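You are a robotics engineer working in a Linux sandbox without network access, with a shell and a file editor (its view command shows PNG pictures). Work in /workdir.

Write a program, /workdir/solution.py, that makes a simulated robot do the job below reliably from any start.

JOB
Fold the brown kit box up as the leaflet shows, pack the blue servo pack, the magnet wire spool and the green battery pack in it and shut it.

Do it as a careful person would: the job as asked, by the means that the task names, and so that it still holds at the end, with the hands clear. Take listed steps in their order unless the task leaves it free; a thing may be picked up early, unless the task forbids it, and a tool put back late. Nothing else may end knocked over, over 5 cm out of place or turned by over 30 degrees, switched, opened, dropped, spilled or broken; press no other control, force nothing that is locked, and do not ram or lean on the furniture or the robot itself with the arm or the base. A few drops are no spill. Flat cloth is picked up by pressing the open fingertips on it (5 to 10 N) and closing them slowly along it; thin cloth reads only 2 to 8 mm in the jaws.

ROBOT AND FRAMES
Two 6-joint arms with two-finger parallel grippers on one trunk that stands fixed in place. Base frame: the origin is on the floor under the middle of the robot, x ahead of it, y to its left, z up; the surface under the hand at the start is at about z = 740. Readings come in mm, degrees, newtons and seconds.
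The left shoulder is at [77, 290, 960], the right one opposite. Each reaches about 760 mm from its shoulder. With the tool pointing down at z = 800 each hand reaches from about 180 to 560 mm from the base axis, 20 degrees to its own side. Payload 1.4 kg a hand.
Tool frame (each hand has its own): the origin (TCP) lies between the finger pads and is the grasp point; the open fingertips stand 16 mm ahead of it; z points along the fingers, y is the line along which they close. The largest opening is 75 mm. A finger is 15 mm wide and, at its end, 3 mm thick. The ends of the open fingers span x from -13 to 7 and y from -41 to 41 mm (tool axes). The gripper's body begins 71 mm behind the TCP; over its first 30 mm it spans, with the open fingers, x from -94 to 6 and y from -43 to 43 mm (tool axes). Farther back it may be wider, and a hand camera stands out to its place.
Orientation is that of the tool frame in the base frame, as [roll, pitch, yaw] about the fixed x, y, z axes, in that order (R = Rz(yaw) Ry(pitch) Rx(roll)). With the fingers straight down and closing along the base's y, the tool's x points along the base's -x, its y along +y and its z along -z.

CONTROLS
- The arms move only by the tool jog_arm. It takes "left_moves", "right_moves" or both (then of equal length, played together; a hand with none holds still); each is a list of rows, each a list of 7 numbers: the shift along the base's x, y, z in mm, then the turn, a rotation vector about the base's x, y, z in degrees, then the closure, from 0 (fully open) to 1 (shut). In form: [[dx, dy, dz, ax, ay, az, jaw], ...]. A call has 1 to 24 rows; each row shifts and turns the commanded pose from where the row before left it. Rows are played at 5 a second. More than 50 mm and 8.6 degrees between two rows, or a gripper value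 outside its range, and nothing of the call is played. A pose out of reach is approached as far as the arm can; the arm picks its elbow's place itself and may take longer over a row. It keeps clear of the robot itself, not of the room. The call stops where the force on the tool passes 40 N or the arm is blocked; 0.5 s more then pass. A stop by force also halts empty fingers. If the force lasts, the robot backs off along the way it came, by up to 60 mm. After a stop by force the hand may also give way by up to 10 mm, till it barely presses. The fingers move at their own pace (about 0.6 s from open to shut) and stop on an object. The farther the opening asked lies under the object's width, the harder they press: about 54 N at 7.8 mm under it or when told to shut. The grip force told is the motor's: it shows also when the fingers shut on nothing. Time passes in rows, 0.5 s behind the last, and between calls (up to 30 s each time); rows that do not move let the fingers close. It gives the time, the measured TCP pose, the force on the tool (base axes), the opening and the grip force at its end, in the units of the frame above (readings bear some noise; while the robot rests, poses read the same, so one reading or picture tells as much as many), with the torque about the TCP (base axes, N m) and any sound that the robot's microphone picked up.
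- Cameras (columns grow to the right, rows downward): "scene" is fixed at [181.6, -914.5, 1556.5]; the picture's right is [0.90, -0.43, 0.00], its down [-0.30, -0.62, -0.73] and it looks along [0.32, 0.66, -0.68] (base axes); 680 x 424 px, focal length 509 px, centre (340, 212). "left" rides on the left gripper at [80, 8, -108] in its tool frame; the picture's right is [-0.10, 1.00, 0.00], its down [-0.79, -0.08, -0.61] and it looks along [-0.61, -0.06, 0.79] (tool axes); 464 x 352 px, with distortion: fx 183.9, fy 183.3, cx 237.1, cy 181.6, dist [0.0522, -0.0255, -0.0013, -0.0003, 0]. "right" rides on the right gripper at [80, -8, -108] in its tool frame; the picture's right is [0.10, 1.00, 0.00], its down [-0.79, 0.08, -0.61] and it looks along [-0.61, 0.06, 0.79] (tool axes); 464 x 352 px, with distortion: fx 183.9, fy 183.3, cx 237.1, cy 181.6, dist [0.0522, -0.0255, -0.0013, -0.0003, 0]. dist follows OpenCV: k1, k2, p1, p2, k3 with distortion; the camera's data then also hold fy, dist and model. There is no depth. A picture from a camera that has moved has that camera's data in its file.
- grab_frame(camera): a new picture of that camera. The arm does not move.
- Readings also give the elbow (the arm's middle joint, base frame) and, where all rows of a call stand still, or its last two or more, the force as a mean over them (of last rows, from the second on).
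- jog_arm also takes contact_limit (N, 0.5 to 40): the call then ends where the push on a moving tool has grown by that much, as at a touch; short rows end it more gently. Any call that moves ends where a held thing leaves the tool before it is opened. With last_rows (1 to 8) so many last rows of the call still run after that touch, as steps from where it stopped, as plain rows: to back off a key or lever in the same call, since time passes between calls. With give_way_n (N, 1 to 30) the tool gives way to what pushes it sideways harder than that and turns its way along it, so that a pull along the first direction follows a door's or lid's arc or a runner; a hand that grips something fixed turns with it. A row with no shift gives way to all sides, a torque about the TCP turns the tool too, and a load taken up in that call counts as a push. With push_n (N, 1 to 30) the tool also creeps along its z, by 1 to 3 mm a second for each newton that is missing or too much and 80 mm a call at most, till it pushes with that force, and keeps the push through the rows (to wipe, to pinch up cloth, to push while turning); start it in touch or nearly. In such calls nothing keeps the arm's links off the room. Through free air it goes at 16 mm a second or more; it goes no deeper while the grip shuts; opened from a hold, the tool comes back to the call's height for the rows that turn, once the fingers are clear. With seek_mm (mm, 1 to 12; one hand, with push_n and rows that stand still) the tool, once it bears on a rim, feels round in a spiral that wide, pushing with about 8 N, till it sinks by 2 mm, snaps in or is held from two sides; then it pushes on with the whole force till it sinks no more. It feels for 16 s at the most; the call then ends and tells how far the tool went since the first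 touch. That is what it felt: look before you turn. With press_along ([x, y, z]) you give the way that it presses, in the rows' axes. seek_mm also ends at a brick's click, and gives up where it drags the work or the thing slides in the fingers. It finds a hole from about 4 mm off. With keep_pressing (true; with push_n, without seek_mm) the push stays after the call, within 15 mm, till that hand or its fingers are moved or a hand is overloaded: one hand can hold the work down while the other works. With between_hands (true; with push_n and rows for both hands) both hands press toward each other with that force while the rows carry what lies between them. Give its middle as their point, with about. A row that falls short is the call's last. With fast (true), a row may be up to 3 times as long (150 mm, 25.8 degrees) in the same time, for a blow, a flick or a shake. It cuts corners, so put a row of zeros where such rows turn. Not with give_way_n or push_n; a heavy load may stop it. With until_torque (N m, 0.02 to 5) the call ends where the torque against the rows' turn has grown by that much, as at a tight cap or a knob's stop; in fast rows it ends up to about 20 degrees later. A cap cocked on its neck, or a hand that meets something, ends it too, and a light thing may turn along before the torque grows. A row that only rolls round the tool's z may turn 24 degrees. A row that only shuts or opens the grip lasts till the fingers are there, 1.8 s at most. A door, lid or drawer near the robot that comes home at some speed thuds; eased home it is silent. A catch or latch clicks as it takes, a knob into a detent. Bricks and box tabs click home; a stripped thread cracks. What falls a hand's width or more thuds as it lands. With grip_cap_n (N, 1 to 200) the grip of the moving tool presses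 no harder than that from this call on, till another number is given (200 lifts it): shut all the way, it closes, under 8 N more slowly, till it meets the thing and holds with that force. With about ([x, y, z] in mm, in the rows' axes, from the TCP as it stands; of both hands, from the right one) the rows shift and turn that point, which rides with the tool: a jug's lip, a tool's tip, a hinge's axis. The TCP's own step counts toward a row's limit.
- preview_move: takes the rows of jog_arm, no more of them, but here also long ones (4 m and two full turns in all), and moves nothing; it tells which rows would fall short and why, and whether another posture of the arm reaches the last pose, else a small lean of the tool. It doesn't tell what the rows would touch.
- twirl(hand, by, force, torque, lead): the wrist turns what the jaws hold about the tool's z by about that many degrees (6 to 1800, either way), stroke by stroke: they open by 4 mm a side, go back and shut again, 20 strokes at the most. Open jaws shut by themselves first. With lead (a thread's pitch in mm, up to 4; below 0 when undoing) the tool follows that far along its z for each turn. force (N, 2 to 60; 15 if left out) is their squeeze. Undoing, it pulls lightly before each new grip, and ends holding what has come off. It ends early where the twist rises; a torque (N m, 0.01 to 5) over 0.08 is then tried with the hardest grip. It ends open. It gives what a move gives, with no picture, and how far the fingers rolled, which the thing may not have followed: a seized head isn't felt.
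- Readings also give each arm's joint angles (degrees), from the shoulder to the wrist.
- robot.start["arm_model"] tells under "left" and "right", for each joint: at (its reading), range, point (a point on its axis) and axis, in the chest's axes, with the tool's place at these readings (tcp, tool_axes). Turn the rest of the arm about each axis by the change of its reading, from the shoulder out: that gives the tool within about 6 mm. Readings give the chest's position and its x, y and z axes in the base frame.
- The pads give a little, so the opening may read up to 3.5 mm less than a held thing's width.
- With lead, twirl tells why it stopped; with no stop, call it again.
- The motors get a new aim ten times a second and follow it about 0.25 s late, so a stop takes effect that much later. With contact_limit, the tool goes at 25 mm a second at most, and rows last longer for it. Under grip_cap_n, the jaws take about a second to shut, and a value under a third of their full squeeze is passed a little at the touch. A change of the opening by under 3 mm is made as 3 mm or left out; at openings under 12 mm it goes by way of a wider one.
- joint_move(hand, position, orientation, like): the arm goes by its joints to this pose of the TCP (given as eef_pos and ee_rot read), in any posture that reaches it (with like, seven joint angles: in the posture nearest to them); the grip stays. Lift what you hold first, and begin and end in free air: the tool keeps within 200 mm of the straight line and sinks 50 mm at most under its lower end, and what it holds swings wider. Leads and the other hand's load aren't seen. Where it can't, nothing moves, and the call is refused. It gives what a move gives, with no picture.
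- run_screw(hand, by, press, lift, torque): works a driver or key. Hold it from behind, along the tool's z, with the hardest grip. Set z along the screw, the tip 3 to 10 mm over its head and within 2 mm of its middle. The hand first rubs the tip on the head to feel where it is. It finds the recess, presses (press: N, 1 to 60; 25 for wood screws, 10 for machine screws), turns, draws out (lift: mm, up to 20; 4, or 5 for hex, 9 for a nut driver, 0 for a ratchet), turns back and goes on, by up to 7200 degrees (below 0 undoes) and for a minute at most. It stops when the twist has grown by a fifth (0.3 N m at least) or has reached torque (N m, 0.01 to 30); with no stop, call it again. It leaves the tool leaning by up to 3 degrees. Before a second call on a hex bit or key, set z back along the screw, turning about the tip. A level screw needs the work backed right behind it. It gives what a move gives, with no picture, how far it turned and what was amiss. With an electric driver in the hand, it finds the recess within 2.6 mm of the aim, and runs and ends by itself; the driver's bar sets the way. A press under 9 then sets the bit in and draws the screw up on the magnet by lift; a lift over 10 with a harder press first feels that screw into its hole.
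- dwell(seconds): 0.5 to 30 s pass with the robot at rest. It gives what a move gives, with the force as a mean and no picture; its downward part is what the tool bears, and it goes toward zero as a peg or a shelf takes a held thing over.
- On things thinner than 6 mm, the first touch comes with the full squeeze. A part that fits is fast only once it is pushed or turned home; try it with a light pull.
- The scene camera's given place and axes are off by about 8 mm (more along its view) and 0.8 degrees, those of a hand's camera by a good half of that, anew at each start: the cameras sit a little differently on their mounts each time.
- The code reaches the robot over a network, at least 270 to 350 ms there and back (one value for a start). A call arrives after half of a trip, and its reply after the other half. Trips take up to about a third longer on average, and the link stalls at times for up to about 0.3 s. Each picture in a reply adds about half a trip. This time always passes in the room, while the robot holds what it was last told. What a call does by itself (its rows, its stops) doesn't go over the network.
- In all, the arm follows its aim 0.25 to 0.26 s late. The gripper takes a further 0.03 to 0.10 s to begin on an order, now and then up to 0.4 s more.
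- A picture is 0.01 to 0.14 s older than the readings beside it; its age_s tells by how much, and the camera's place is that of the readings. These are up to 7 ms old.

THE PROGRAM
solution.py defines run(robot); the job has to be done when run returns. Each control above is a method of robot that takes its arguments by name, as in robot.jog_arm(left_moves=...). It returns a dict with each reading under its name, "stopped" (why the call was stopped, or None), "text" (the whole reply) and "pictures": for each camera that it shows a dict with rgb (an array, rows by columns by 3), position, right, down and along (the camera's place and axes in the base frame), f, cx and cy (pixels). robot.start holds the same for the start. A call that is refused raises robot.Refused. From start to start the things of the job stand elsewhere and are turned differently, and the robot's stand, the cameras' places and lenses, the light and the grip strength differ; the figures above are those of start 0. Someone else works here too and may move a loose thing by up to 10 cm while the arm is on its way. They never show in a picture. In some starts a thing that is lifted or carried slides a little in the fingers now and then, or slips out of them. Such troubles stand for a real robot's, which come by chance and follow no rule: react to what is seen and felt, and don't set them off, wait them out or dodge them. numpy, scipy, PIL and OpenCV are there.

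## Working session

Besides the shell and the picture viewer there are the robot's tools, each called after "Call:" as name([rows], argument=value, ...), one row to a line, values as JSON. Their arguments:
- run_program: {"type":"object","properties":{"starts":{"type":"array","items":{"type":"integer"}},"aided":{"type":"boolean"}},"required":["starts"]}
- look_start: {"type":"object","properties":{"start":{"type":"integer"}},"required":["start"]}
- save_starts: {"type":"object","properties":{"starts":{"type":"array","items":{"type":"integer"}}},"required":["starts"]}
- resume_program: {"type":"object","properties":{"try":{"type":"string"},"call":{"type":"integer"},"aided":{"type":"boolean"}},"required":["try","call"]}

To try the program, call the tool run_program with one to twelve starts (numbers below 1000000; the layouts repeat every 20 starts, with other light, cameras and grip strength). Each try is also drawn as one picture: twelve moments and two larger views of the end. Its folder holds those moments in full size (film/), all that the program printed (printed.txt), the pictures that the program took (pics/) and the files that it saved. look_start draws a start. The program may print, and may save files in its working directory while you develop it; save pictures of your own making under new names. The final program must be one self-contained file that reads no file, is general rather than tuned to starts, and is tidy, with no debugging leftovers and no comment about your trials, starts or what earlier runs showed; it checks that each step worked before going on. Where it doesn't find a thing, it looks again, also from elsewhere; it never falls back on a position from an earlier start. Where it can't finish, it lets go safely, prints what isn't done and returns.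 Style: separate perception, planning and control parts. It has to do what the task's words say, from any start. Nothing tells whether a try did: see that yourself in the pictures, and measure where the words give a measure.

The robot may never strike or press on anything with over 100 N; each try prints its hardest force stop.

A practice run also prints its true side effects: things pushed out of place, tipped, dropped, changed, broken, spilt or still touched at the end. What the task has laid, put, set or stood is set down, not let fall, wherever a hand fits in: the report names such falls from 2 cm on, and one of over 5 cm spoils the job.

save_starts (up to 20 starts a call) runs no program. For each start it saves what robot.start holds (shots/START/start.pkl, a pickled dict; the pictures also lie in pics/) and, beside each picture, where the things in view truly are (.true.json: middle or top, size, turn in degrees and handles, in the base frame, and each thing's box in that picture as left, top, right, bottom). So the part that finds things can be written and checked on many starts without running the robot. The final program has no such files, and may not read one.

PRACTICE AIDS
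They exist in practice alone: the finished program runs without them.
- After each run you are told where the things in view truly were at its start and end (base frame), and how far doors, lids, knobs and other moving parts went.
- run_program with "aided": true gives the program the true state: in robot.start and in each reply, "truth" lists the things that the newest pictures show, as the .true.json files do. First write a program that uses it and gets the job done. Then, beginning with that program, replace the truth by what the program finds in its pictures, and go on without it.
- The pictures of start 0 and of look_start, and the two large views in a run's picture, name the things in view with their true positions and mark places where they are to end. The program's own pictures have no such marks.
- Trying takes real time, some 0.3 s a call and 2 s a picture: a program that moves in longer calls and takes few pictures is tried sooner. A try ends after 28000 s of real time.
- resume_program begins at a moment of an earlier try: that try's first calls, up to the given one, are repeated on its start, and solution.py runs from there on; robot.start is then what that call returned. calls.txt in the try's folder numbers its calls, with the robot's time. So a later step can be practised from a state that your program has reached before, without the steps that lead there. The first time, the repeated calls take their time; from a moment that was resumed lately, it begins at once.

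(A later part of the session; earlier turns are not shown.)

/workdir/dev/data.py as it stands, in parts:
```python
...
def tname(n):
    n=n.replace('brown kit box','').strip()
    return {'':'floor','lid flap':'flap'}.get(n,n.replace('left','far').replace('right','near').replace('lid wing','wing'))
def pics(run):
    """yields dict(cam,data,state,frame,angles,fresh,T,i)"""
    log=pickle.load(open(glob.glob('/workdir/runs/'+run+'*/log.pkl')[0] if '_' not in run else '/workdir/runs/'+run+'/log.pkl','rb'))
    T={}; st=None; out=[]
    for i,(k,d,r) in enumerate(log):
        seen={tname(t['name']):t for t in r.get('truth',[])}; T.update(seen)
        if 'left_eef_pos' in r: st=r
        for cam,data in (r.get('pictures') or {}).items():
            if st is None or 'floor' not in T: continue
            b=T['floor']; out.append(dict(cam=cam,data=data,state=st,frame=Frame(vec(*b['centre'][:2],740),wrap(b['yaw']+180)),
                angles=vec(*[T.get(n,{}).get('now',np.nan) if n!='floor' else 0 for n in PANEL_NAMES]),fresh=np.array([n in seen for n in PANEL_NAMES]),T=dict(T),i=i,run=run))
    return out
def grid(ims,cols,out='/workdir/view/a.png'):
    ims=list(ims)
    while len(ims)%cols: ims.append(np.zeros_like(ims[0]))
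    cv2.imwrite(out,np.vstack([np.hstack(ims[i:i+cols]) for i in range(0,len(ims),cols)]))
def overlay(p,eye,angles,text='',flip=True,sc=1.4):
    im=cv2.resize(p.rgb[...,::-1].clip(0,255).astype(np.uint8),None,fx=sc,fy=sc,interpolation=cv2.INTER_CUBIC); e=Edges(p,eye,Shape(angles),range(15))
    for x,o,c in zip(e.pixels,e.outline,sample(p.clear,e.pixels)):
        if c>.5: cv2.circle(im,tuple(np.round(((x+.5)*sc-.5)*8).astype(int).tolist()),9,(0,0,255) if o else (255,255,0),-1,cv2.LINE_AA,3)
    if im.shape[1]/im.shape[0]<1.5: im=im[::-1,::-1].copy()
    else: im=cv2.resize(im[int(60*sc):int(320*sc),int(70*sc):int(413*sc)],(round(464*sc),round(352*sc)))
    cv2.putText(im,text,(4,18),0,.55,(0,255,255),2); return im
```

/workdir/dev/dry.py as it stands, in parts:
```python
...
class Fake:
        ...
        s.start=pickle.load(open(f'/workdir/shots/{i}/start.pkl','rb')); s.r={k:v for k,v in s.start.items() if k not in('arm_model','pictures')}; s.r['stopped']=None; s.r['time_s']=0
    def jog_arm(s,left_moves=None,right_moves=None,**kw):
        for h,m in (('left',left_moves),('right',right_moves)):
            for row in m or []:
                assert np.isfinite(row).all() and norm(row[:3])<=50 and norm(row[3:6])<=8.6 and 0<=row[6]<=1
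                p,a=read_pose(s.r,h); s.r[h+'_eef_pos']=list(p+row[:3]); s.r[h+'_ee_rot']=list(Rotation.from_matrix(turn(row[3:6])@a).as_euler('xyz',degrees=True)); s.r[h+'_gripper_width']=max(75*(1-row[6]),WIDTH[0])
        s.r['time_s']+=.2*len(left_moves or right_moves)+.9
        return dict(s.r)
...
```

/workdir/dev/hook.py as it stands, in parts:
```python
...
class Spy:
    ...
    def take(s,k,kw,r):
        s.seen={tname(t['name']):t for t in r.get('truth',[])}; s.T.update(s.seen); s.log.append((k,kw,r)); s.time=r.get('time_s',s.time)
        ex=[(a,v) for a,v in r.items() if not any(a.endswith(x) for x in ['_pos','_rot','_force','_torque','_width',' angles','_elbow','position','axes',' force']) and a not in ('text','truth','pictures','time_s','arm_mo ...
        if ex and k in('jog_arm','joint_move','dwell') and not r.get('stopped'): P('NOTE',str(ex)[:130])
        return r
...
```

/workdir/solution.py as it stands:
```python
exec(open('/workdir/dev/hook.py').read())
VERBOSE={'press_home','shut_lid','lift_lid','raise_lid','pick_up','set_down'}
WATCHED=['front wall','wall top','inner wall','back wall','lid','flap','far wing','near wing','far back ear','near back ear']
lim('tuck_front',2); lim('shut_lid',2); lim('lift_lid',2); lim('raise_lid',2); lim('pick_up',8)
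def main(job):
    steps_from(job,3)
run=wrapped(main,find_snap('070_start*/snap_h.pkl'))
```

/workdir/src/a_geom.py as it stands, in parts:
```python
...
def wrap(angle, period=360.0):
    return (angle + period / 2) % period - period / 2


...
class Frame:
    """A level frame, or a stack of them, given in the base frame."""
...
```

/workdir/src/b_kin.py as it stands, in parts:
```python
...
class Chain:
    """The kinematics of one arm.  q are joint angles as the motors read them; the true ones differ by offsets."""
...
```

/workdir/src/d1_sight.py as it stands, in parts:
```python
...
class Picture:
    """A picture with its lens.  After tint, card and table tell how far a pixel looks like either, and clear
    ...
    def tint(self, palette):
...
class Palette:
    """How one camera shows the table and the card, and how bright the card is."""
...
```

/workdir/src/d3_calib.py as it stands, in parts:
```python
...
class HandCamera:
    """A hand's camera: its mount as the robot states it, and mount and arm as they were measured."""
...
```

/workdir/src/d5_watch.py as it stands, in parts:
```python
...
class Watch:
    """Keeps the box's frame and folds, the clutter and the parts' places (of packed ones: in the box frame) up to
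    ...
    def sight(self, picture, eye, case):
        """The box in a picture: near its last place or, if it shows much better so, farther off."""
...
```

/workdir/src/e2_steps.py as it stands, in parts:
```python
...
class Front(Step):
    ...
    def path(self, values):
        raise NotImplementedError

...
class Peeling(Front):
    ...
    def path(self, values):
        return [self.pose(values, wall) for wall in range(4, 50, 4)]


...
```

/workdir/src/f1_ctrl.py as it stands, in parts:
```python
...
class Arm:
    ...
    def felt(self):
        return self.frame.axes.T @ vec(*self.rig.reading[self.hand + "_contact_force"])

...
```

```bash
cd /workdir; for d in runs/0[2-5]*; do f=$(ls $d/*.txt | tr '\n' ' '); n=$(grep -h -i -c "flap" $d/out.txt $d/printed.txt 2>/dev/null | tr '\n' ','); echo -n "$(basename $d):$n "; done; echo; ls -t dev/y*.py dev/x*.py dev/w*.py; grep -l "shut\|close" dev/[vwxy]*.py; ls o | head
```

```text
020_start15:0,0, 021_start15:0,0, 022_start15:0,0, 023_start15:0,0, 024_start15:0,0, 025_start15:0,0, 025_start6:0,0, 026_start15:0,0, 027_start15:0,0, 028_start15:0,0, 029_start15:0, 029_start3:0, 030_start15:0,0, 031_start15:0,0, 032_start15:0,0, 033_start15:0,0, 034_start15:0,0, 035_start15:0,0, 036_start15:11,0, 037_start15:6,0, 038_start15:6,0, 039_start15:1,0, 040_start15:0,0, 041_start15:1,0, 042_start15:1,0, 043_start15:0,0, 044_start15:1,0, 045_start15:2,0, 046_start15:0,0, 047_start15:1,0, 048_start15:1,0, 049_start15:1,0, 050_start15:3,0, 051_start15:10,0, 052_start15:16,0, 053_start15:8,0, 054_start15:7,0, 055_start15:11,0, 056_start15:17,0, 057_start15:28,0, 058_start15:0,0, 059_start1:0,0, 059_start10:0,0, 059_start12:0,0, 059_start17:0,0, 059_start18:0,0, 059_start3:0,0, 059_start6:0,0, 059_start9:0,0, 
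dev/y7.py
dev/y6.py
dev/y5.py
dev/y4.py
dev/y3.py
dev/y2.py
dev/y1.py
dev/y0.py
dev/w5.py
dev/w4.py
dev/w3.py
dev/w2.py
dev/w1.py
dev/w0.py
dev/x3.py
dev/x2.py
dev/x1.py
dev/x0.py
dev/y7.py
o
```

```bash
cd /workdir; cat dev/y7.py | cut -c1-260; cat runs/057_start15/out.txt | cut -c1-230 | tail -50
```

```text
exec(open('/workdir/dev/data.py').read())
FAR_SIDE = Crease("far side", vec(84, 0, 0), X, 49.5, 45, 149, 8, 26)
NEAR_SIDE = Crease("near side", vec(-84, 0, 0), -X, 49.5, 45, 149, 8, 26)
FAR_WING = Crease("far wing", vec(79.5, -208, 0), X, 41.5, 18, 172, 8, 16)
NEAR_WING = Crease("near wing", vec(-79.5, -208, 0), -X, 41.5, 18, 172, 8, 16)
FLAP = Crease("flap", vec(0, -262.7, 0), -Y, 40, 35, 168, 8, 16)
TOP = Crease("wall top", vec(0, 123.7, 0), Y, 52.3, 12, 155, 6, 14)
EARS = [Ear("far front ear", 1, 1), Ear("near front ear", -1, 1), Ear("far back ear", 1, -1), Ear("near back ear", -1, -1)]
ch={h:Chain(h) for h in HANDS}
def A(**k):
    a=np.zeros(15)
    for n,v in k.items():
        for i,m in enumerate(PANEL_NAMES):
            if n.replace('_',' ') in m: a[i]=v
    return a
def row(x,y,yaw):
    f=Frame(vec(x,y,740),yaw); s=Site(ch,f,[]); B=lambda a:Site(ch,f,box_slabs(f,a))
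    r=[c.plan(s) for c in (FAR_SIDE,NEAR_SIDE)]; e=[x.plan(s) for x in EARS]
    r+=[e[0],e[1],Hold(vec(0,-165,0),(35,30),12).plan(B(A(side=85)),e[:2]),e[2],e[3],Hold(vec(0,130,0),(40,25),12).plan(B(A(side=85,front_ear=88)),e[2:]),TOP.plan(s)]
    ro=Roll().plan(s); r+=[ro,Hold(vec(0,-30,0),(25,12),20).plan(B(A(side=85,ear=88)),[ro])]+[c.plan(s) for c in (FLAP,FAR_WING,NEAR_WING)]
    l=Lid().plan_raising(s); r+=[l,Hold(vec(0,10,0),(35,25),10).plan(B(A(side=89,ear=88,front_wall=90,top=85,inner=95)),[l]),Lid().plan_shutting(s)]
    print('%3d %4d %3d '%(x,y,yaw)+' '.join('%s%3.0f'%(t.hand[0],min(t.room,24)) for t in r),flush=True)
print('               fs   ns  ffe  nfe hold  fbe  nbe hold  top roll hold flap  fwg  nwg lid1 hold lid2')
if __name__=='__main__':
  for a in eval(sys.argv[1]): row(*a)
r [  0. -23.] room8 | l [  0.   -0.8   9.8 -13.6  -0.   22.4] room13
10 grip r g[ -23.  -262.7   17.4] e[ 0.1  1.  -0.6] F[ 1.4 -0.2  3.5] w3 [?,-0,90,98,91,89,88] B(365,45,741)-3/0 flap
11 4 r g[ -23.  -261.2   29.8] e[ 0.2 -0.8  2.2] F[ 0.1  1.3 -1.1] w3 [?,2,88,98,91,89,88] B(365,45,741)-3/0 flap
12 20 r g[ -23.  -246.9   77.5] e[ 0.3 -1.2  1.4] F[-3.  -0.7  0.2] w3 [?,9,88,98,91,89,88] B(365,45,741)-3/0 flap
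13 36 r g[ -23.  -223.6  121.4] e[-0.1 -1.7  1.3] F[ 0.4 -0.1 -3.4] w3 [26,11,76,?,91,89,88] B(365,45,741)-3/0 flap
14 52 r g[ -23.  -189.   159.7] e[ 0.1 -2.   2.2] F[-3.8 -4.1 -3.4] w3 [42,11,60,?,91,89,88] B(365,45,741)-3/0 flap
15 let go r g[ -23.  -236.5  127.4] e[4.3 0.9 0.9] F[-0.2 -1.4 -1.8] w60 [10,-1,86,?,91,89,88] B(365,45,741)-3/0 iw=9
16 behind r g[ -23.  -252.8   16.6] e[-6.1 -2.8 -2.1] F[ 0.3 -0.4  1.6] w75 [?,-1,86,98,91,89,88] B(365,45,741)-3/0 flap
18 34.888888888888886 r g[ -23.  -217.7   83.4] e[ 3.7 -0.7  2.5] F[ 0.2 -0.7 -2. ] w75 [?,5,86,98,91,89,88] B(365,45,741)-3/0 flap
19 61.0 r g[ -23.  -160.6  139.7] e[1.1 2.4 2.3] F[ 0.2 -0.6 -2.5] w75 [52,11,86,?,91,89,88] B(365,45,741)-3/0 flap
20 87.11111111111111 r g[-23.  -90.9 163.5] e[0.5 4.3 1.5] F[-3.6 -2.9 -1.1] w75 [79,10,86,?,91,89,89] B(365,45,741)-3/0 flap
21 108.0 r g[-23.  -40.6 159.4] e[-1.2 -1.  -1.8] F[-4.8 -4.1 -0.2] w75 [90,16,86,?,91,90,90] B(365,45,741)-3/0 flap
23 released r g[ -23.  -193.   185.3] e[ 3.9 -1.7  1.5] F[-0.6  0.7 -1.9] w75 [39,3,86,98,91,89,88] B(365,45,741)-3/0 iw=9
32 dragged l g[-73.3 345.7 184. ] e[-1.3  3.2  0.7] F[ 2.8  1.1 -0.5] w75 B(340,1,741)-4/0 flap=86 lid=3 nwing=91 fwing=98 bw=38 wt=83 fw=90 nbe=88
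green battery pack r [180.    7.9   0.2   0.1] room25 | r [ 0.  -0.5] room19
38 down r g[ 528.7 -127.1    4.1] e[1.1 1.3 1.7] F[0.  0.6 2.8] w56 [ B(340,1,741)-4/0 fwing
39 grip r g[ 528.7 -127.1    4. ] e[ 0.8  0.9 -0.7] F[-4.4 -0.1  2.4] w32 [ B(340,1,741)-4/0 fwing
43 laid r g[40.  -2.5  6.7] e[-0.5  1.6  1.7] F[0.  0.  5.7] w32 [ B(340,1,741)-4/0 fs=89
[37.2 -1.4 14. ]
blue servo pack l [  0. -22.   7.   6.] room17 | l [ 0. -5.] room-7
52 down l g[598.4  99.5   8.1] e[ 1.4 -2.1  3. ] F[ 0.  -0.3  1. ] w68 [ B(340,-2,741)-5/0 flap
53 grip l g[598.4  99.5   6.7] e[ 0.2 -3.3  1. ] F[4.9 0.3 2.2] w45 [ B(340,-2,741)-5/0 flap
54 staged l g[511.6 130.4  74. ] e[ 3.6 -3.2  1.3] F[-0.7 -0.2 -1.9] w68 [ B(340,-2,741)-5/0 flap
blue servo pack l [180.    0.1   0.    0. ] room38 | l [ 0. -0.] room11
61 down l g[511.3 138.7   4. ] e[ 0.7 -0.8  0.2] F[-0.8  0.2  2.6] w68 [ B(340,-2,741)-5/0 flap
62 grip l g[511.3 138.7   4. ] e[1.4 0.2 0.3] F[-1.5 -0.3  4.2] w44 [ B(340,-2,741)-5/0 flap
66 laid l g[-33.7 -30.    6.7] e[1.8 1.3 1.9] F[-1.9  3.1  5.8] w44 [ B(340,-2,741)-5/0 nbe=
[-29.7 -27.7  15. ]
magnet wire spool r [ 0.  32.1 -0.4  6.1] room25 | r [  0.  -30.4] room17
75 down r g[598.9 -18.6   4.3] e[0.1 1.4 3.5] F[0.8 0.4 2.3] w75 [ B(340,-2,741)-5/0 fs=8
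76 grip r g[598.9 -18.6   4.2] e[0.  0.7 1.3] F[2.5 2.1 3.8] w47 [ B(340,-2,741)-5/0 fs=8
80 laid r g[-21.5  28.9   6.7] e[ 1.5 -0.8  2.5] F[-0.8 -0.9  6.9] w47 [ B(340,-2,741)-5/0 iw=9
[-20.5  27.3  14. ]
r [ 0. -0.] room47
86 90.0 r g[ -0.  -82.7 164.1] e[-2.4  4.1  1.1] F[-3.  -2.2  0. ] w75 [83,8,74,95,91,89,89] B(339,-2,741)-5/0 flap
87 125.0 r g[ -0.  -14.5 138.6] e[-2.1  1.4  3.4] F[-2.3 -3.9  0.9] w75 [90,33,74,95,91,?,?] B(339,-2,741)-5/0 flap
88 140.0 r g[ -0.    0.5 115.2] e[-3.   2.9  4.6] F[-3.6 -3.4  1. ] w72 [90,47,74,95,91,?,?] B(339,-2,741)-5/0 flap
89 150 90 r g[-0.  -2.4 93.7] e[-1.6  6.7  2.7] F[-3.7 -5.3  1. ] w72 [90,60,74,95,91,?,?] B(339,-2,741)-5/0 flap
90 152 90 r g[-0.  -1.  91.2] e[-0.9  6.2  0.1] F[2.9 3.7 1.4] w61 [90,64,79,95,91,?,?] B(339,-2,741)-5/0 flap
91 154 75 r g[ -0.  -12.3  86.9] e[-0.8  4.8 -3.4] F[2.1 6.2 1.2] w61 [85,72,100,95,91,?,?] B(339,-3,741)-5/0 flap
93 160 72 r g[ -0.  -11.2  78.1] e[-1.1  4.3  2.2] F[-0.1  2.6  3. ] w58 [85,73,108,95,91,?,?] B(339,-3,741)-5/0 flap
94 166 72 r g[-0.  -8.5 69.8] e[-1.   3.8  7. ] F[0.  0.9 5.4] w58 [86,75,108,95,90,?,?] B(339,-3,741)-5/0 flap
96 170 75 r g[-0.  -4.7 64.8] e[-1.1  2.5 10.6] F[-2.5 -2.2  6.3] w57 [86,77,108,95,90,?,?] B(339,-3,741)-5/0 flap
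97 172 90 r g[-0.   8.5 63.6] e[-0.5  0.1  2.7] F[-3.4 -6.2  1.1] w75 [90,80,97,95,90,?,?] B(340,-3,741)-5/0 flap
98 180 90 r g[-0.   9.5 51.9] e[-0.6  0.7  4.6] F[-0.9 -0.6  3.3] w75 [90,86,93,95,90,?,?] B(340,-3,741)-5/0 wt=8
100 pressed r g[-0.   9.5 51.9] e[-0.7  1.7 -3.9] F[-0.6 -2.5  6.8] w75 [90,92,91,95,90,?,?] B(340,-3,741)-5/0 wt=8
102 off r g[-0.  -0.5 86.9] e[-3.   1.8  0. ] F[-0.7 -0.7 -0.9] w75 [85,72,92,95,90,?,?] B(340,-3,741)-5/0 flap
106 end [39,39,73,95,90,?,88] B(339,-5,741)-6/0 flap
end None
```

```bash
cd /workdir; for r in 050 051 052 053 054 055 056; do echo == $r; grep -i "pressed\|off \|end \|end$" runs/${r}_start15/out.txt | cut -c1-200 | tail -4; done; cat runs/058_start15/out.txt | tail -22 | cut -c1-220; tail -40 runs/057_start15/solution.py | cut -c1-240
```

```text
== 050
91 pressed r g[-0.   6.5 51.9] e[ -1.   -4.3 -31.1] F[-0.   0.1  1.8] w75 [2,7,?,?,?,80,78] B(339,10,741)-11/0 iw=
93 off r g[ -0.    6.5 121.9] e[ 3.6  2.6 -7.3] F[-0.1 -0.6 -2.1] w75 [2,7,?,?,?,80,78] B(339,9,741)-11/0 wt=8
97 end [?,7,91,79,71,?,?] B(339,9,741)-11/0 flap
end None
== 051
92 pressed r g[-0.   6.5 51.9] e[  3.2  -2.3 -21. ] F[ 0.2 -0.5  0.8] w75 [3,10,?,?,?,80,78] B(344,-7,741)-3/0 wt=8
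94 off r g[ -0.    6.5 121.9] e[ 5.9  0.2 -2. ] F[ 0.5 -1.3 -2.3] w75 [3,10,?,?,?,80,78] B(344,-7,741)-3/0 wt=8
98 end [3,10,91,79,71,?,78] B(344,-7,741)-3/0 flap
end None
== 052
102 pressed r g[-0.   6.5 51.9] e[ -1.3  -3.  -23.5] F[ 0.3 -0.7  0.7] w75 [3,22,?,?,?,81,79] B(343,-6,741)-4/0 iw=9
104 off r g[ -0.    6.5 121.9] e[ 4.8  2.5 -5.9] F[ 1.   0.2 -2.3] w75 [4,22,?,?,?,81,79] B(343,-6,741)-4/0 wt=8
108 end [4,22,91,79,71,?,79] B(343,-6,741)-4/0 flap
end None
== 053
end None
== 054
123 pressed r g[-0.   6.5 51.9] e[ -1.   -1.8 -23.9] F[ 1.4 -0.5  1.3] w75 [15,-0,?,?,?,89,88] B(340,-23,741)-4/0 iw=
125 off r g[ -0.    6.5 121.9] e[ 3.3  1.1 -4. ] F[ 0.7 -0.2 -1.4] w75 [15,-0,?,?,?,89,88] B(340,-24,741)-4/0 wt=
129 end [15,-0,91,79,71,89,88] B(340,-24,741)-4/0 fla
end None
== 055
31 pressed r g[-0.   6.5 51.9] e[ -5.5 -30.   26.6] F[-1.9 -7.5 22.3] w75 [91,42,121,77,66,90,90] B(339,36,741)-5/0 lid=
33 off r g[ -0.    6.5 121.9] e[ 2.7 -1.8 -1.8] F[ 0.2 -0.6 -2.5] w75 [84,30,92,77,66,89,89] B(346,69,741)-3/0 flap
37 end [?,15,73,?,66,?,?] B(346,67,741)-3/0 flap
end None
== 056
121 pressed r g[-35.   16.5  51.9] e[-0.4 -0.9 10.2] F[ 4.7  6.6 20. ] w71 [?,83,56,95,91,?,90] B(343,-11,741)-7/0 wt=
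123 NOTE [('right hand out of reach, approached as far as the arm can', 'row 3 (row 3: joint 4 at its end (1 is at the shoulder); short by 23.0 mm and 1.0 degrees)')]
ABORT Stopped('the right hand fell short: row 3 (row 3: joint 4 at its end (1 is at the shoulder); short by 23.0 mm and 1.0 degrees)')
end 1095.3
r [  0. -35.] room-15
8 90.0 r g[-35.  -82.7 164.1] e[-1.3  3.1  1.9] F[-2.7 -2.4 -0.7] w75 [82,9,47,95,91] B(343,-10,741)-6/0 fla
9 132.0 r g[-35.   -6.6 128. ] e[-1.4  1.3  2. ] F[-3.4 -4.1  0.3] w72 [90,40,48,95,91] B(343,-10,741)-6/0 fla
10 134 48 r g[-35.   51.1 151. ] e[-1.3 -4.3  0.7] F[2.  2.2 1.2] w69 [90,40,59,95,91] B(343,-10,741)-6/0 fla
12 140 60 r g[-35.   60.7 131.1] e[-2.5 -2.2 -1.4] F[-2.7 -2.9 -0.1] w69 [90,45,74,95,91] B(343,-10,741)-7/0 fla
13 146 76 r g[-35.   64.6 108.4] e[-2.3 -4.5 -1. ] F[-3.2 -4.2  1.5] w63 [90,52,89,95,91] B(343,-10,741)-7/0 fla
15 152 88 r g[-35.   65.4  88.8] e[-1.9 -6.  -0.8] F[-4.  -4.2  1.2] w59 [90,60,98,95,91] B(343,-10,741)-7/0 fla
16 156 98 r g[-35.   62.9  75.7] e[-1.5 -8.5  5.8] F[-2.2 -2.7  1.6] w53 [87,65,106,95,91] B(343,-10,741)-7/0 fla
17 159 102 r g[-35.   61.8  68. ] e[ -2.3 -12.5  10.4] F[-1.  -2.3  1.2] w50 [84,70,111,95,91] B(343,-10,741)-7/0 fla
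19 162 104 r g[-35.   61.   65.7] e[ -2.9 -16.4   5.3] F[3.  4.7 1.9] w47 [86,75,118,95,90] B(341,-14,741)-6/0 fla
20 166 102 r g[-35.   62.4  64.2] e[ -3.  -18.4   9.9] F[3.4 5.5 5.6] w45 [85,75,122,95,90] B(341,-15,741)-6/0 fla
21 170 r g[-35.   22.8  69.1] e[ -4.6 -15.1  -3.1] F[ 2.6  2.7 -0.2] w60 [89,82,94,95,90] B(340,-15,741)-6/0 fla
22 180 r g[-35.   24.5  51.9] e[-5.2 -9.8 -4.6] F[ 0.7 -1.1  4.8] w60 [90,92,88,95,90] B(340,-15,741)-6/0 wt=
23 pressed r g[-35.   24.5  51.9] e[-5.5 -9.6 -4.9] F[-0.2 -2.9  7.8] w60 [90,92,88,95,90] B(340,-15,741)-6/0 wt=
25 off r g[-35.   24.5  63.9] e[-1.4 -3.4 -1.3] F[ 0.4 -0.4 -1.9] w60 [87,92,88,95,90] B(340,-15,741)-6/0 wt=
26 off r g[-35.   24.5  93.9] e[-0.3  0.4  2.6] F[-0.7  0.4 -1.4] w60 [87,92,88,95,90] B(340,-15,741)-6/0 wt=
29 end [87,?,88,?,?] B(340,-15,741)-6/0 bw=
31 end [87,?,88,?,?] B(340,-15,741)-6/0 bw=
end None
exec(open('/workdir/dev/hook.py').read())
@wrapped
def run(robot):
    rig=boot(robot)
    t_lid1(rig); t_pack(rig); t_lid2(rig)
```

```bash
cd /workdir; cat > /tmp/q.py <<'EOF'
import sys; sys.path.insert(0,'/workdir/dev')
from data import *
from collections import Counter
C=Counter()
for d in sorted(glob.glob('/workdir/runs/06[0-9]*')):
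    if not os.path.exists(d+'/log.pkl'): continue
    log=pickle.load(open(d+'/log.pkl','rb')); prev=None
    for i,(k,kw,r) in enumerate(log):
        if k=='jog_arm':
            st=r.get('stopped')
            if st:
                kind=re.sub(r'[\d.]+|left hand|right hand','',st)[:130]; C[kind]+=1
                o='left' if kw.get('right_moves') else 'right'
                if 'left the tool' not in st and prev: print(d[-11:],i,o,prev[o+'_contact_force'][2],r[o+'_contact_force'][2],np.round(np.subtract(r[o+'_eef_pos'],prev[o+'_eef_pos']),1),st[:60])
            prev=r
for k,v in C.items(): print(v,k)
EOF
python /tmp/q.py | tail -30
```

```text
060_start12 50 right -0.1 0.6 [0. 0. 0.] stopped in row 10 (left hand): the force on the tool passed 
060_start17 64 right 0.6 0.1 [0. 0. 0.] stopped in row 4 (left hand): the force on the tool passed i
060_start18 57 left 0.1 -0.7 [0.  0.1 0. ] stopped in row 8 (right hand): the force on the tool passed 
061_start12 55 right -0.1 0.6 [ 0.1 -0.1  0. ] stopped in row 14 (left hand): the force on the tool passed 
061_start18 75 left 0.0 0.3 [0.  0.1 0. ] stopped in row 7 (right hand): the force on the tool passed 
062_start15 160 right 9.5 1.0 [8.5 1.8 3.8] stopped in row 15 (left hand): the arm was blocked (hand on 
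063_start15 241 left 0.1 0.3 [0.  0.  0.1] stopped in row 21 (right hand): the force on the tool passed
063_start18 207 left 0.7 1.2 [0. 0. 0.] stopped in row 13 (right hand): the force on the tool passed
064_start15 111 right 0.1 -0.3 [0. 0. 0.] stopped in row 9 (left hand): the force on the tool passed i
064_start15 239 left 0.3 -0.2 [ 0.   0.  -0.2] stopped in row 7 (right hand): the force on the tool passed 
87 stopped in row  (): the held thing left the tool; the commanded pose is now the measured one
9 stopped in row  (): the force on the tool passed its limit at  N (the readings are from after the stop); the commanded pose is now
1 stopped in row  (): the arm was blocked (hand on the other arm); the commanded pose is now the measured one
```

```bash
cd /workdir; cat src/d1_sight.py src/d2_fit.py; cat dev/data.py; head -c 1500 dev/rw.py
```

```text
# =====================================================================================================
# Perception: pictures and their colours
# =====================================================================================================

def chroma(rgb):
    """Warmth and greenness of colours, whatever their brightness."""
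    r, g, b = np.moveaxis(np.log(rgb + 6.0), -1, 0)
    return np.stack([r - b, g - (r + b) / 2], -1)


def sample(image, pixels):
    """An image's values at a stack of pixel places; 0 outside of it."""
    flat = np.clip(pixels, -9, 9999).reshape(-1, 2).astype(np.float32)
    padded = np.vstack([flat, np.zeros((-len(flat) % 512, 2), np.float32)]).reshape(-1, 512, 2)
    values = cv2.remap(image, padded, None, cv2.INTER_LINEAR) if len(flat) else np.zeros((0, 0) + image.shape[2:])
    return values.reshape(-1, *image.shape[2:])[:len(flat)].reshape(pixels.shape[:-1] + image.shape[2:])


@dataclass
class Eye:
    """A camera's place and its axes (right, down, along)."""
    place: np.ndarray
    axes: np.ndarray

    def to_base(self, frame):
        return Eye(frame.to_base(self.place), frame.axes @ self.axes)

    def from_base(self, frame):
        return Eye(frame.from_base(self.place), frame.axes.T @ self.axes)

    def on(self, position, axes):
        """This eye of the tool frame, with the tool at a pose."""
        return Eye(position + axes @ self.place, axes @ self.axes)

    def carrier(self, mount):
        """The pose of the tool on which this eye has that mount."""
        axes = self.axes @ mount.axes.T
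        return self.place - axes @ mount.place, axes

    def moved(self, twist, pivot=ZERO):
        """Shifted and turned about a pivot by a stack of six-vectors."""
        spin = turn(twist[..., 3:])
        return Eye(pivot + twist[..., :3] + apply(spin, self.place - pivot), spin @ self.axes)

    def twist_to(self, other):
        spin = other.axes @ self.axes.T
        return np.r_[other.place - spin @ self.place, turn_of(spin)]


class Picture:
    """A picture with its lens.  After tint, card and table tell how far a pixel looks like either, and clear
    that no gripper is in the way."""

    def __init__(self, data):
        self.rgb = cv2.GaussianBlur(np.asarray(data["rgb"], np.float32), (0, 0), 0.7)
        self.light = np.log(self.rgb.mean(-1) + 6)
        self.chroma = chroma(self.rgb)
        self.focal, self.centre = vec(data["f"], data.get("fy", data["f"])), vec(data["cx"], data["cy"])
        self.distortion = vec(*data.get("dist", [0] * 5))
        axes = Rotation.from_matrix(vec(data["right"], data["down"], data["along"]).T).as_matrix()
        self.eye = Eye(vec(*data["position"]), axes)
        self.hue = self.card = self.table = self.clear = None

    def project(self, eye, points):
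        """Pixel places of points; what lies behind the camera comes out far outside of the picture."""
        local = (points - eye.place[..., None, :]) @ eye.axes
        x, y = np.moveaxis(local[..., :2] / np.maximum(local[..., 2:], 1), -1, 0)
        square = np.minimum(x * x + y * y, 3)
        k1, k2, p1, p2, k3 = self.distortion
        scale = 1 + square * (k1 + square * (k2 + square * k3)) + 2 * p1 * y + 2 * p2 * x
        return np.stack([x * scale + p2 * square, y * scale + p1 * square], -1) * self.focal + self.centre

    def tint(self, palette):
        way = palette.card - palette.table
        self.hue = off = self.chroma - palette.table
        warmth = off @ way / (way @ way)
        astray = np.abs(off @ vec(-way[1], way[0])) / (way @ way)
        dark = self.light < palette.light - 0.55
        self.card = (ramp(warmth, 0.15, 0.85) * ramp(astray - 0.1 * warmth, 0.3, 0.18) * ramp(warmth, 2.6, 2.1)).astype(np.float32)
        self.table = (ramp(np.abs(warmth), 0.85, 0.15) * ramp(astray, 0.3, 0.18) * ~dark).astype(np.float32)
        hand = cv2.morphologyEx((dark & (np.abs(warmth - 0.15) < 0.75) & (astray < 0.3)).astype(np.uint8), cv2.MORPH_OPEN, np.ones((9, 9)))
        self.clear = 1 - cv2.dilate(hand, np.ones((7, 7))).astype(np.float32)
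        return self


@dataclass
class Palette:
    """How one camera shows the table and the card, and how bright the card is."""
    table: np.ndarray
    card: np.ndarray
    light: float

    @classmethod
    def learn(cls, pictures):
        """From the work place: the table is the brightest thing there, and the card the commonest warm one."""
        spots = np.stack(np.meshgrid(np.arange(240, 620, 6.0), np.arange(-260, 260, 6.0), [TABLE_Z]), -1).reshape(-1, 3)
        colours = np.vstack([sample(picture.rgb, picture.project(picture.eye, spots)) for picture in pictures])
        colours = colours[colours.min(-1) > 0]
        light, hue = np.log(colours.mean(-1) + 6), chroma(colours)
        table = np.median(hue[colours[:, 2] >= np.percentile(colours[:, 2], 75)], 0)
        off = hue - table
        warm = (off[:, 0] > 0.3) & (off[:, 0] < 1.2) & (np.abs(off[:, 1]) < 0.2) & (light > np.percentile(light, 90) - 1)
        if warm.sum() < 50:
            raise Failed("no card is in view")
        return cls(table, np.median(hue[warm], 0), np.median(light[warm]))


# =====================================================================================================
# Perception: the box in a picture
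# =====================================================================================================

KNOWN = 4.0    # a fold that is known to within this many degrees helps to place the box
ALL_PANELS = list(range(len(PANELS)))


class Edges:
    """The rim points of a shape that a camera sees.  Those with no card behind them make the outline."""

    def __init__(self, picture, eye, shape, panels):
        keep = np.isin(RIMS.panel, panels) & ((RIMS.crease == 0) | (np.abs(shape.angles[RIMS.crease]) > 25))
        panel, flat, crease, slot, end = RIMS.panel[keep], RIMS.place[keep], RIMS.crease[keep] > 0, RIMS.slot[keep], RIMS.slot_end[keep]
        axes, middle = shape.axes[panel], shape.place(panel, flat)
        outward, along = apply(axes, RIMS.normal[keep]), apply(axes, RIMS.along[keep])
        across = np.cross(along, middle - eye.place)
        across *= (np.sign((across * outward).sum(-1)) / norm(across))[:, None]
        slant = (across * axes[..., 2]).sum(-1)
        face = np.sign(slant)[:, None] * CARD / 2 * Z
        behind = shape.first_hit(eye.place, shape.place(panel, flat + face) + 4 * across, panel)
        outline = (behind > 1000) & ~slot & ~end
        hidden = shape.first_hit(eye.place, middle, panel) < np.where(crease, -5, -1)
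        flat = flat + face * outline[:, None]
        points = shape.place(panel, flat)
        pixels = picture.project(eye, points)
        run, aside = (picture.project(eye, points + way) - pixels for way in (along, across))
        normal = run[:, ::-1] * vec(1, -1) / np.maximum(norm(run), 1e-6)[:, None]
        scale = (aside * normal).sum(-1)
        band = 1.2 + CARD / 2 * np.abs(scale) * np.where(slot, 1, np.abs(slant) * ~crease)
        weight = np.minimum(norm(run), 1) * np.select([end, outline | slot, crease], [2.5, 1, 0.3], 0.7)
        keep = ~hidden & (outline | crease | slot | end | (behind > 6))
        self.panel, self.flat, self.points, self.across, self.pixels, self.normal, self.band, self.weight, self.outline, self.slot, self.end = (
            values[keep] for values in (panel, flat, points, across, pixels, normal * np.sign(scale)[:, None], band, weight, outline, slot, end))

    def profiles(self, picture, offsets):
        """How well the picture shows each edge at these offsets (-1 to 1), and whether that place can be seen."""
        def at(image, beside):
            return sample(image, self.pixels[:, None] + self.normal[:, None] * (offsets + beside)[..., None])

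        band, outline, slot, end = (values[:, None] for values in (self.band, self.outline, self.slot, self.end))
        border = np.maximum(at(picture.card, -1.5) - at(picture.card, 1.5),
                            (at(picture.table, 1.5) - at(picture.table, -1.5)) * at(picture.card, -2 * band))
        before, on, after = (at(picture.light, way * band) for way in (-1, 0, 1))
        on_card = np.minimum(at(picture.card, -band - 1), at(picture.card, band + 1))
        line = np.tanh((np.abs(before - on) + np.abs(after - on)) / 0.3) * on_card
        gap = np.maximum(1 - at(picture.card, 0), np.tanh(np.abs(on - (before + after) / 2) / 0.2)) * on_card
        fit = np.select([end, outline, slot], [border, border - 0.5 * at(picture.table, -3), gap],
                        line - 0.5 * (at(picture.table, -band - 2) + at(picture.table, band + 2)))
        return fit, at(picture.clear, 0)

    def evidence(self, picture):
        fit, seen = self.profiles(picture, vec(-1, 0, 1))
        return ((fit.max(1) - 0.3) * seen[:, 1]) @ self.weight


def pose_play(eye, slide, spin, shift, tilt, pivot=None):
    """The twists of a camera that a slid box and a camera that is off its given pose can make, one per column."""
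    lever = -(eye.place if pivot is None else pivot)
    return np.column_stack([np.r_[slide * X, ZERO], np.r_[slide * Y, ZERO], np.r_[ZERO, spin * Z]]
                           + [np.r_[shift * axis, ZERO] for axis in (X, Y, Z)]
                           + [np.r_[np.cross(np.radians(tilt) * axis, lever), tilt * axis] for axis in (X, Y, Z)])


@dataclass
class Sighting:
    """The camera's pose in the box frame and the folds, how far they are in doubt, and how much of the outline
    was found where it belongs."""
    eye: Eye
    play: np.ndarray
    angles: np.ndarray
    doubts: np.ndarray
    support: float = 0.0
    match: float = 0.0
    evidence: float = 0.0

    @property
    def good(self):
        return self.match > 0.6 and self.support > 12

    def doubt_at(self, point):
        """How far a point that is fixed to the camera may be off on the table."""
        return norm((self.play[:3].T + np.cross(np.radians(self.play[3:].T), point))[:, :2].ravel())


class BoxFit:
    """Fits an expected sighting to a picture.  The unknowns count in units of their doubt: first the columns
    of the camera's play, then the folds."""

    def __init__(self, picture, expected):
        self.picture, self.expected = picture, expected
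        self.free = np.flatnonzero(expected.doubts > 0.2)
        self.twists = expected.play.shape[1]
        self.loose = [k for k in self.free if expected.doubts[k] > KNOWN]
        self.steady = sorted(set(ALL_PANELS) - {k for number in self.loose for k in carried_by(number)})
        self.start = np.zeros(self.twists + len(self.free))

    def eye(self, values):
        return self.expected.eye.moved(values[..., :self.twists] @ self.expected.play.T)

    def shape(self, values):
        angles = self.expected.angles.copy()
        angles[self.free] += self.expected.doubts[self.free] * values[self.twists:]
        return Shape(angles)

    def edges(self, values, panels=ALL_PANELS):
        return Edges(self.picture, self.eye(values), self.shape(values), panels)

    def slopes(self, values, edges):
        """How far each edge moves in the picture for a unit of each unknown."""
        moved = [self.picture.project(self.eye(step), self.shape(step).place(edges.panel, edges.flat))
                 for step in values + 0.02 * np.eye(len(values))]
        return ((moved - edges.pixels) * edges.normal).sum(-1).T / 0.02

    def align(self, values, panels, count):
        """The likeliest camera pose for the outline, found by sampling ever more narrowly."""
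        picture, edges = self.picture, self.edges(values, panels)
        points, across, weight = (column[edges.outline][::2] for column in (edges.points, edges.across, edges.weight))
        side = (picture.card - 0.5 * picture.table - 0.5 * (1 - picture.card)) * picture.clear
        random = np.random.default_rng(0)
        draws = np.vstack([values[:self.twists], 1.3 * random.normal(size=(count, self.twists))])
        for spread, margin in ((0.5, 14), (0.3, 10), (0.18, 7), (0.1, 5), (0.06, 4), (0.035, 3), (0, 2.5)):
            eyes = self.eye(draws)
            inside, outside = (sample(side, picture.project(eyes, points + way * margin * across)) for way in (-1, 1))
            merit = (np.minimum(inside, 0.3) - np.maximum(outside, -0.3) + np.maximum(inside, 0) * np.maximum(-outside, 0)) @ weight
            best = draws[np.argsort(0.3 * (draws ** 2).sum(-1) - merit)[:count // 40]]
            draws = best[random.integers(len(best), size=count // 2) // 2] + spread * random.normal(size=(count // 2, self.twists))
            draws = np.vstack([best, draws])
        return np.r_[best[0], values[self.twists:]]

    def find_folds(self, values):
        """Search each loose fold through its range, from the floor outward."""
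        values = values.copy()
        for number in self.loose:
            later = {k for other in self.loose if other > number for k in carried_by(other)}
            panels = [k for k in carried_by(number) if k not in later]
            index = self.twists + list(self.free).index(number)
            steps = np.arange(-2.6, 2.6, 2 / self.expected.doubts[number])
            merits = [self.edges(np.where(np.arange(len(values)) == index, step, values), panels).evidence(self.picture) for step in steps]
            values[index] = steps[np.argmax(merits - 0.5 * steps ** 2)]
        return values

    def polish(self, values, panels, reaches):
        """Draw the edges onto the nearest ones in the picture."""
        for reach in reaches:
            edges = self.edges(values, panels)
            offsets = np.arange(-reach, reach + 0.1, 0.5)
            fit, seen = edges.profiles(self.picture, offsets)
            peak = (np.maximum(fit, 0) * seen * np.exp(-0.5 * (offsets / reach) ** 2)) ** 6
            peak *= np.abs(offsets - offsets[peak.argmax(1), None]) <= 2
            offset = peak @ offsets / (peak.sum(1) + 1e-12)
            found = (fit * seen).max(1) > 0.35
            slopes, change = self.slopes(values, edges), 0 * values
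            for _ in range(4):
                weight = 0.3 * edges.weight * found / (1 + ((slopes @ change - offset) / (reach / 2.5)) ** 2)
                change = np.linalg.solve(slopes.T @ (weight[:, None] * slopes) + np.eye(len(values)), slopes.T @ (weight * offset) - values)
            values = values + change
        return values

    def sighting(self, values, foreseen=False):
        """What is known at these values; if foreseen, what would be known with all edges found."""
        edges = self.edges(values)
        fit, seen = edges.profiles(self.picture, vec(-1.5, -0.75, 0, 0.75, 1.5))
        due = edges.weight * (seen.min(1) > 0.9)
        found = due * (foreseen | (fit.max(1) > 0.35))
        slopes = self.slopes(values, edges)
        spread = np.linalg.inv(slopes.T @ (0.1 * found[:, None] * slopes) + np.eye(len(values)))
        doubts = self.expected.doubts.copy()
        doubts[self.free] *= np.sqrt(np.diag(spread)[self.twists:])
        play = self.expected.play @ np.linalg.cholesky(spread[:self.twists, :self.twists])
        support = found @ edges.outline
        return Sighting(self.eye(values), play, self.shape(values).angles, doubts, support, support / max(due @ edges.outline, 1),
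                        edges.evidence(self.picture))

    def solve(self, count=600):
        """Try several ways to begin, and keep the fit that explains the picture best."""
        starts = [self.polish(self.align(self.start, self.steady, count), self.steady, (5, 3))]
        if self.loose:
            guess = self.find_folds(self.start)
            starts += [self.align(self.start, ALL_PANELS, count), self.align(guess, ALL_PANELS, count), self.polish(guess, ALL_PANELS, (7, 5))]
        fits = [self.polish(self.find_folds(values), ALL_PANELS, (5, 4, 3, 2.5)) for values in starts]
        return self.sighting(max(fits, key=lambda values: self.edges(values).evidence(self.picture) - 0.5 * values @ values))
"""pictures of earlier runs with the truth"""
import glob,pickle,sys,time,os
exec(''.join(open(f).read() for f in sorted(glob.glob('/workdir/src/*.py'))))
np.set_printoptions(precision=1,suppress=True,linewidth=220)
def tname(n):
    n=n.replace('brown kit box','').strip()
    return {'':'floor','lid flap':'flap'}.get(n,n.replace('left','far').replace('right','near').replace('lid wing','wing'))
def pics(run):
    """yields dict(cam,data,state,frame,angles,fresh,T,i)"""
    log=pickle.load(open(glob.glob('/workdir/runs/'+run+'*/log.pkl')[0] if '_' not in run else '/workdir/runs/'+run+'/log.pkl','rb'))
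    T={}; st=None; out=[]
    for i,(k,d,r) in enumerate(log):
        seen={tname(t['name']):t for t in r.get('truth',[])}; T.update(seen)
        if 'left_eef_pos' in r: st=r
        for cam,data in (r.get('pictures') or {}).items():
            if st is None or 'floor' not in T: continue
            b=T['floor']; out.append(dict(cam=cam,data=data,state=st,frame=Frame(vec(*b['centre'][:2],740),wrap(b['yaw']+180)),
                angles=vec(*[T.get(n,{}).get('now',np.nan) if n!='floor' else 0 for n in PANEL_NAMES]),fresh=np.array([n in seen for n in PANEL_NAMES]),T=dict(T),i=i,run=run))
    return out
def grid(ims,cols,out='/workdir/view/a.png'):
    ims=list(ims)
    while len(ims)%cols: ims.append(np.zeros_like(ims[0]))
    cv2.imwrite(out,np.vstack([np.hstack(ims[i:i+cols]) for i in range(0,len(ims),cols)]))
def overlay(p,eye,angles,text='',flip=True,sc=1.4):
    im=cv2.resize(p.rgb[...,::-1].clip(0,255).astype(np.uint8),None,fx=sc,fy=sc,interpolation=cv2.INTER_CUBIC); e=Edges(p,eye,Shape(angles),range(15))
    for x,o,c in zip(e.pixels,e.outline,sample(p.clear,e.pixels)):
        if c>.5: cv2.circle(im,tuple(np.round(((x+.5)*sc-.5)*8).astype(int).tolist()),9,(0,0,255) if o else (255,255,0),-1,cv2.LINE_AA,3)
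    if im.shape[1]/im.shape[0]<1.5: im=im[::-1,::-1].copy()
    else: im=cv2.resize(im[int(60*sc):int(320*sc),int(70*sc):int(413*sc)],(round(464*sc),round(352*sc)))
    cv2.putText(im,text,(4,18),0,.55,(0,255,255),2); return im
"""rw.py run a b: readings per call"""
import sys,glob,pickle
exec(open('/workdir/dev/hook.py').read())
d=sorted(glob.glob('/workdir/runs/*'))[-1] if sys.argv[1]=='0' else glob.glob('/workdir/runs/'+sys.argv[1].zfill(3)+'*')[0]
L=pickle.load(open(d+'/log.pkl','rb')); h=sys.argv[4]; S=Spy.__new__(Spy); S.T={}; S.log=[]; S.n=0
for i,(k,kw,r) in enumerate(L):
    S.take('x',kw,r)
    if int(sys.argv[2])<=i<=int(sys.argv[3]) and h+'_eef_pos' in r:
        print(i,len(kw.get(h+'_moves',[])),'t%.1f'%r['time_s'],vec(*r[h+'_eef_pos']),vec(*r[h+'_ee_rot']),'F',vec(*r[h+'_contact_force']),'w',r[h+'_gripper_width'],'N',r[h+'_finger_force'],S.state())
```

```bash
cd /workdir; awk -F/ '$1>=342' runs/071_start12/out.txt | grep " see " | cut -c1-190
```

```text
342/788  see l m1.00/53 (315,227,12) z+1 T(321,235,13) 
347/799  see l m1.00/57 (313,226,11) z+1 T(319,234,12) nwg -0/0(7)
349/803  see l m0.99/71 (314,228,11) z+1 T(319,234,12) nwg 2/0(5)
351/806  see l m1.00/78 (314,229,11) z-0 T(319,234,12) nwg 1/0(4)
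353/810  see l m1.00/58 (312,226,11) z+0 T(319,234,12) 
361/827  see l m1.00/48 (314,228,12) z+1 T(320,236,13) nwg 22/25(6)
363/832  see l m1.00/103 (314,233,12) z+0 T(320,236,13) nwg 25/25(3)
365/836  see l m1.00/55 (315,227,11) z+0 T(320,236,13) 
370/847  see l m0.98/53 (316,228,11) z+1 T(320,236,12) nwg 54/56(2)
372/850  see l m0.99/51 (315,228,11) z+1 T(320,236,12) 
379/867  see l m0.98/81 (314,230,11) z+2 T(320,237,12) nwg 112/97(2)
381/871  see l m0.77/56 (314,235,11) z+1 T(320,237,12) nwg 112/97(2)
386/883  see l m0.76/54 (315,232,11) z+2 T(320,235,12) fwg 22/26(5) nwg 112/97(2)
388/888  see l m0.98/96 (316,228,10) z+1 T(320,235,12) fwg 23/26(3) nwg 111/97(2)
390/891  see l m0.76/58 (315,231,10) z+1 T(320,235,12) nwg 111/97(2)
395/903  see l m0.78/58 (315,231,11) z+1 T(321,233,12) flap 40/33(2) fwg 56/58(2) nwg 111/97(2)
397/907  see l m0.77/52 (315,231,11) z+1 T(321,233,12) flap 40/33(2) nwg 111/97(2)
404/925  see l m0.81/68 (317,229,11) z+1 T(323,232,12) flap 40/31(2) fwg 100/98(2) nwg 111/97(2)
406/932  see l m0.92/76 (316,229,11) z-0 T(323,232,12) 
410/946  see l m0.93/101 (279,38,24) z+3 T(289,42,25) 
412/951  see l m0.93/79 (280,38,24) z+1 T(289,42,25) 
415/956  see r m0.89/95 (279,34,24) z+4 T(290,43,25) flap 38/31(2) nwg 111/97(2)
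419/975  see r m0.94/102 (279,37,22) z+1 T(289,44,23) bw 5/6(2)
421/978  see r m0.91/93 (281,40,22) z-0 T(289,44,23) flap 32/41(2) nwg 110/97(2)
425/992  see r m0.95/102 (281,37,22) z+0 T(290,43,23) bw 7/10(2) lid 7/-0(3) flap 34/43(2) nwg 109/97(2)
427/996  see r m0.72/91 (277,43,23) z+1 T(291,43,23) lid 8/-0(2) flap 34/43(2) nwg 109/97(2)
430/1007  see r m0.67/83 (276,55,20) z+2 T(291,43,23) bw 34/38(3) lid 7/4(4) flap 34/43(2) nwg 109/97(2)
432/1013  see r m0.59/40 NONE T(292,43,23) lid 7/4(4) flap 34/43(2) nwg 109/97(2)
434/1016  see r m0.30/19 NONE T(292,43,23) lid 7/4(4) nwg 109/97(2)
436/1023  see r m0.74/107 (285,52,22) z+3 T(292,43,23) lid 13(3) flap 34/43(2) nwg 108/97(2)
441/1038  see l m0.94/126 (288,42,24) z+2 T(296,45,24) 
444/1048  see l m0.96/121 (299,0,22) z+4 T(309,5,23) flap 34/43(2)
451/1063  see l m0.58/47 NONE T(309,5,23) 
453/1066  see l m0.96/119 (299,-1,22) z+1 T(309,5,23) flap 34/43(2)
465/1098  see r m0.98/155 (297,3,22) z+1 T(309,4,23) 
472/1113  see r m0.79/69 (295,4,23) z+3 T(309,4,23) 
482/1135  see r m0.86/68 (295,1,21) z+3 T(307,3,23) 
487/1146  see r m0.99/149 (293,-4,21) z+1 T(307,2,23) 
504/1181  see r m0.71/98 NONE T(280,121,14) bw 50/25(12) lid 45/73(12) flap 52/54(8)
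506/1188  see r m0.62/76 NONE T(280,121,14) bw 50/20(12) lid 45/59(12) flap 52/51(8)
508/1194  see r m0.85/97 (274,118,12) z+0 T(280,121,14) bw 22/20(4) lid 52/59(4) flap 52/51(8)
510/1200  see r m1.00/96 (273,115,12) z+1 T(280,121,14) lid 59/59(2) flap 50/51(6)
513/1209  see l m0.88/95 (273,119,13) z+2 T(280,121,14) flap 50(6)
517/1223  see l m0.81/97 (283,-34,1) z+5 T(292,-30,2) flap 50(6) fwg 99/90(2)
520/1231  see r m1.00/136 (276,-33,1) z-2 T(292,-30,2) flap 53/51(4) fwg 99/90(2)
534/1259  see r m0.83/132 (292,89,-2) z+4 T(303,88,0) bw 29/27(2) lid 71/74(2) flap 49/51(4)
537/1273  see l m0.91/104 (296,86,-1) z+2 T(303,88,0) 
541/1285  see l m0.77/94 (287,-30,1) z+6 T(296,-26,2) bw 27/8(2) lid 70/63(2)
544/1293  see r m0.62/84 (285,-27,1) z-1 T(296,-26,2) bw 25/8(2)
```

```bash
cd /workdir; cat > dev/ov.py <<'EOF'
"""ov.py RUN START snap i j k: fit with the true folds, overlay"""
import sys; sys.path.insert(0,'/workdir/dev')
from data import *
def load(run,start,snap):
    d=glob.glob('/workdir/runs/%03d_start%s'%(run,start))[0]; log=pickle.load(open(d+'/log.pkl','rb'))
    base=int(open(d+'/base.txt').read()) if os.path.exists(d+'/base.txt') else 0
    st=pickle.load(open(d+'/snap_%s.pkl'%snap,'rb')); w=Watch.__new__(Watch); w.cameras={}
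    for h in HANDS:
        c=w.cameras[h]=HandCamera.__new__(HandCamera); c.hand=h; c.chain=Chain(h,st['cams'][h][0]); c.mount=Eye(*st['cams'][h][1:3]); c.stated=Eye(*st['cams'][h][3:])
    w.palettes={h:Palette(**p) for h,p in st['pal'].items()}; w.latest={}; w.frame=Frame(**st['frame']); w.drift,w.angles,w.doubts=st['drift'],st['angles'],st['doubts']; w.other_cases=[]; w.places={}; w.packed={}
    T=dict(pickle.load(open(open(d+'/snapfrom.txt').read(),'rb'))['T']) if base else {}; out={}
    for i,(k,kw,r) in enumerate(log):
        T.update({tname(t['name']):t for t in r.get('truth',[])})
        if k=='grab_frame' and kw['camera']!='scene':
            b=T['floor']; out[i+base]=(kw['camera'],r['pictures'][kw['camera']],Frame(vec(*b['centre'][:2],740),wrap(b['yaw']+180)),vec(*[T.get(n,{}).get('now',0) if n!='floor' else 0 for n in PANEL_NAMES]))
    return w,out
if __name__=='__main__':
    w,out=load(int(sys.argv[1]),sys.argv[2],sys.argv[3]); ims=[]
    for i in map(int,sys.argv[4:]):
        h,data,f,a=out[i]; p=Picture(data).tint(w.palettes[h]); w.frame=f; w.angles=a; w.doubts=np.where(np.abs(a)>3,2.,0); w.drift=12
        s=w.sight(p,w.cameras[h].eye(p),{}); ims.append(overlay(p,s.eye,s.angles,'%d m%.2f/%.0f'%(i,s.match,s.support),sc=1.1)); print(i,'%.2f'%s.match,(s.angles-a).round(0))
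    grid(ims,3)
EOF
python dev/ov.py 71 12 4 379 381 427 430 432 434 436 451 472
```

```text
379 0.97 [0. 0. 0. 0. 0. 0. 0. 0. 0. 0. 0. 0. 0. 0. 3.]
381 1.00 [ 0.  0.  0.  0.  0.  0.  0.  0.  0.  0.  0. -0.  0. -0.  1.]
427 0.70 [ 0. -1. -0.  0.  1.  0.  1. -0.  0. -0.  0.  1. -0. -0.  1.]
430 0.71 [ 0. -1. -0.  0.  1.  1.  1.  0.  0. -1.  0. -1.  0.  0.  1.]
432 0.56 [ 0.  0.  0.  0.  1.  0. -1. -2.  0.  1.  1.  1. -0. -0.  0.]
434 0.35 [ 0. -0. -0.  0.  1.  1.  0. -1.  0.  0.  1.  0.  0.  1.  0.]
436 0.79 [ 0. -4. -0. -0.  1.  1. -1.  0.  0. -1.  1.  3. -0. -1.  2.]
451 0.60 [ 0.  1.  0.  0.  1. -0.  0.  0.  0.  1.  0.  1.  0.  0.  1.]
472 0.80 [ 0.  0. -0.  0.  0.  0.  0.  1.  0.  0.  0. -0.  0.  1.  0.]
```

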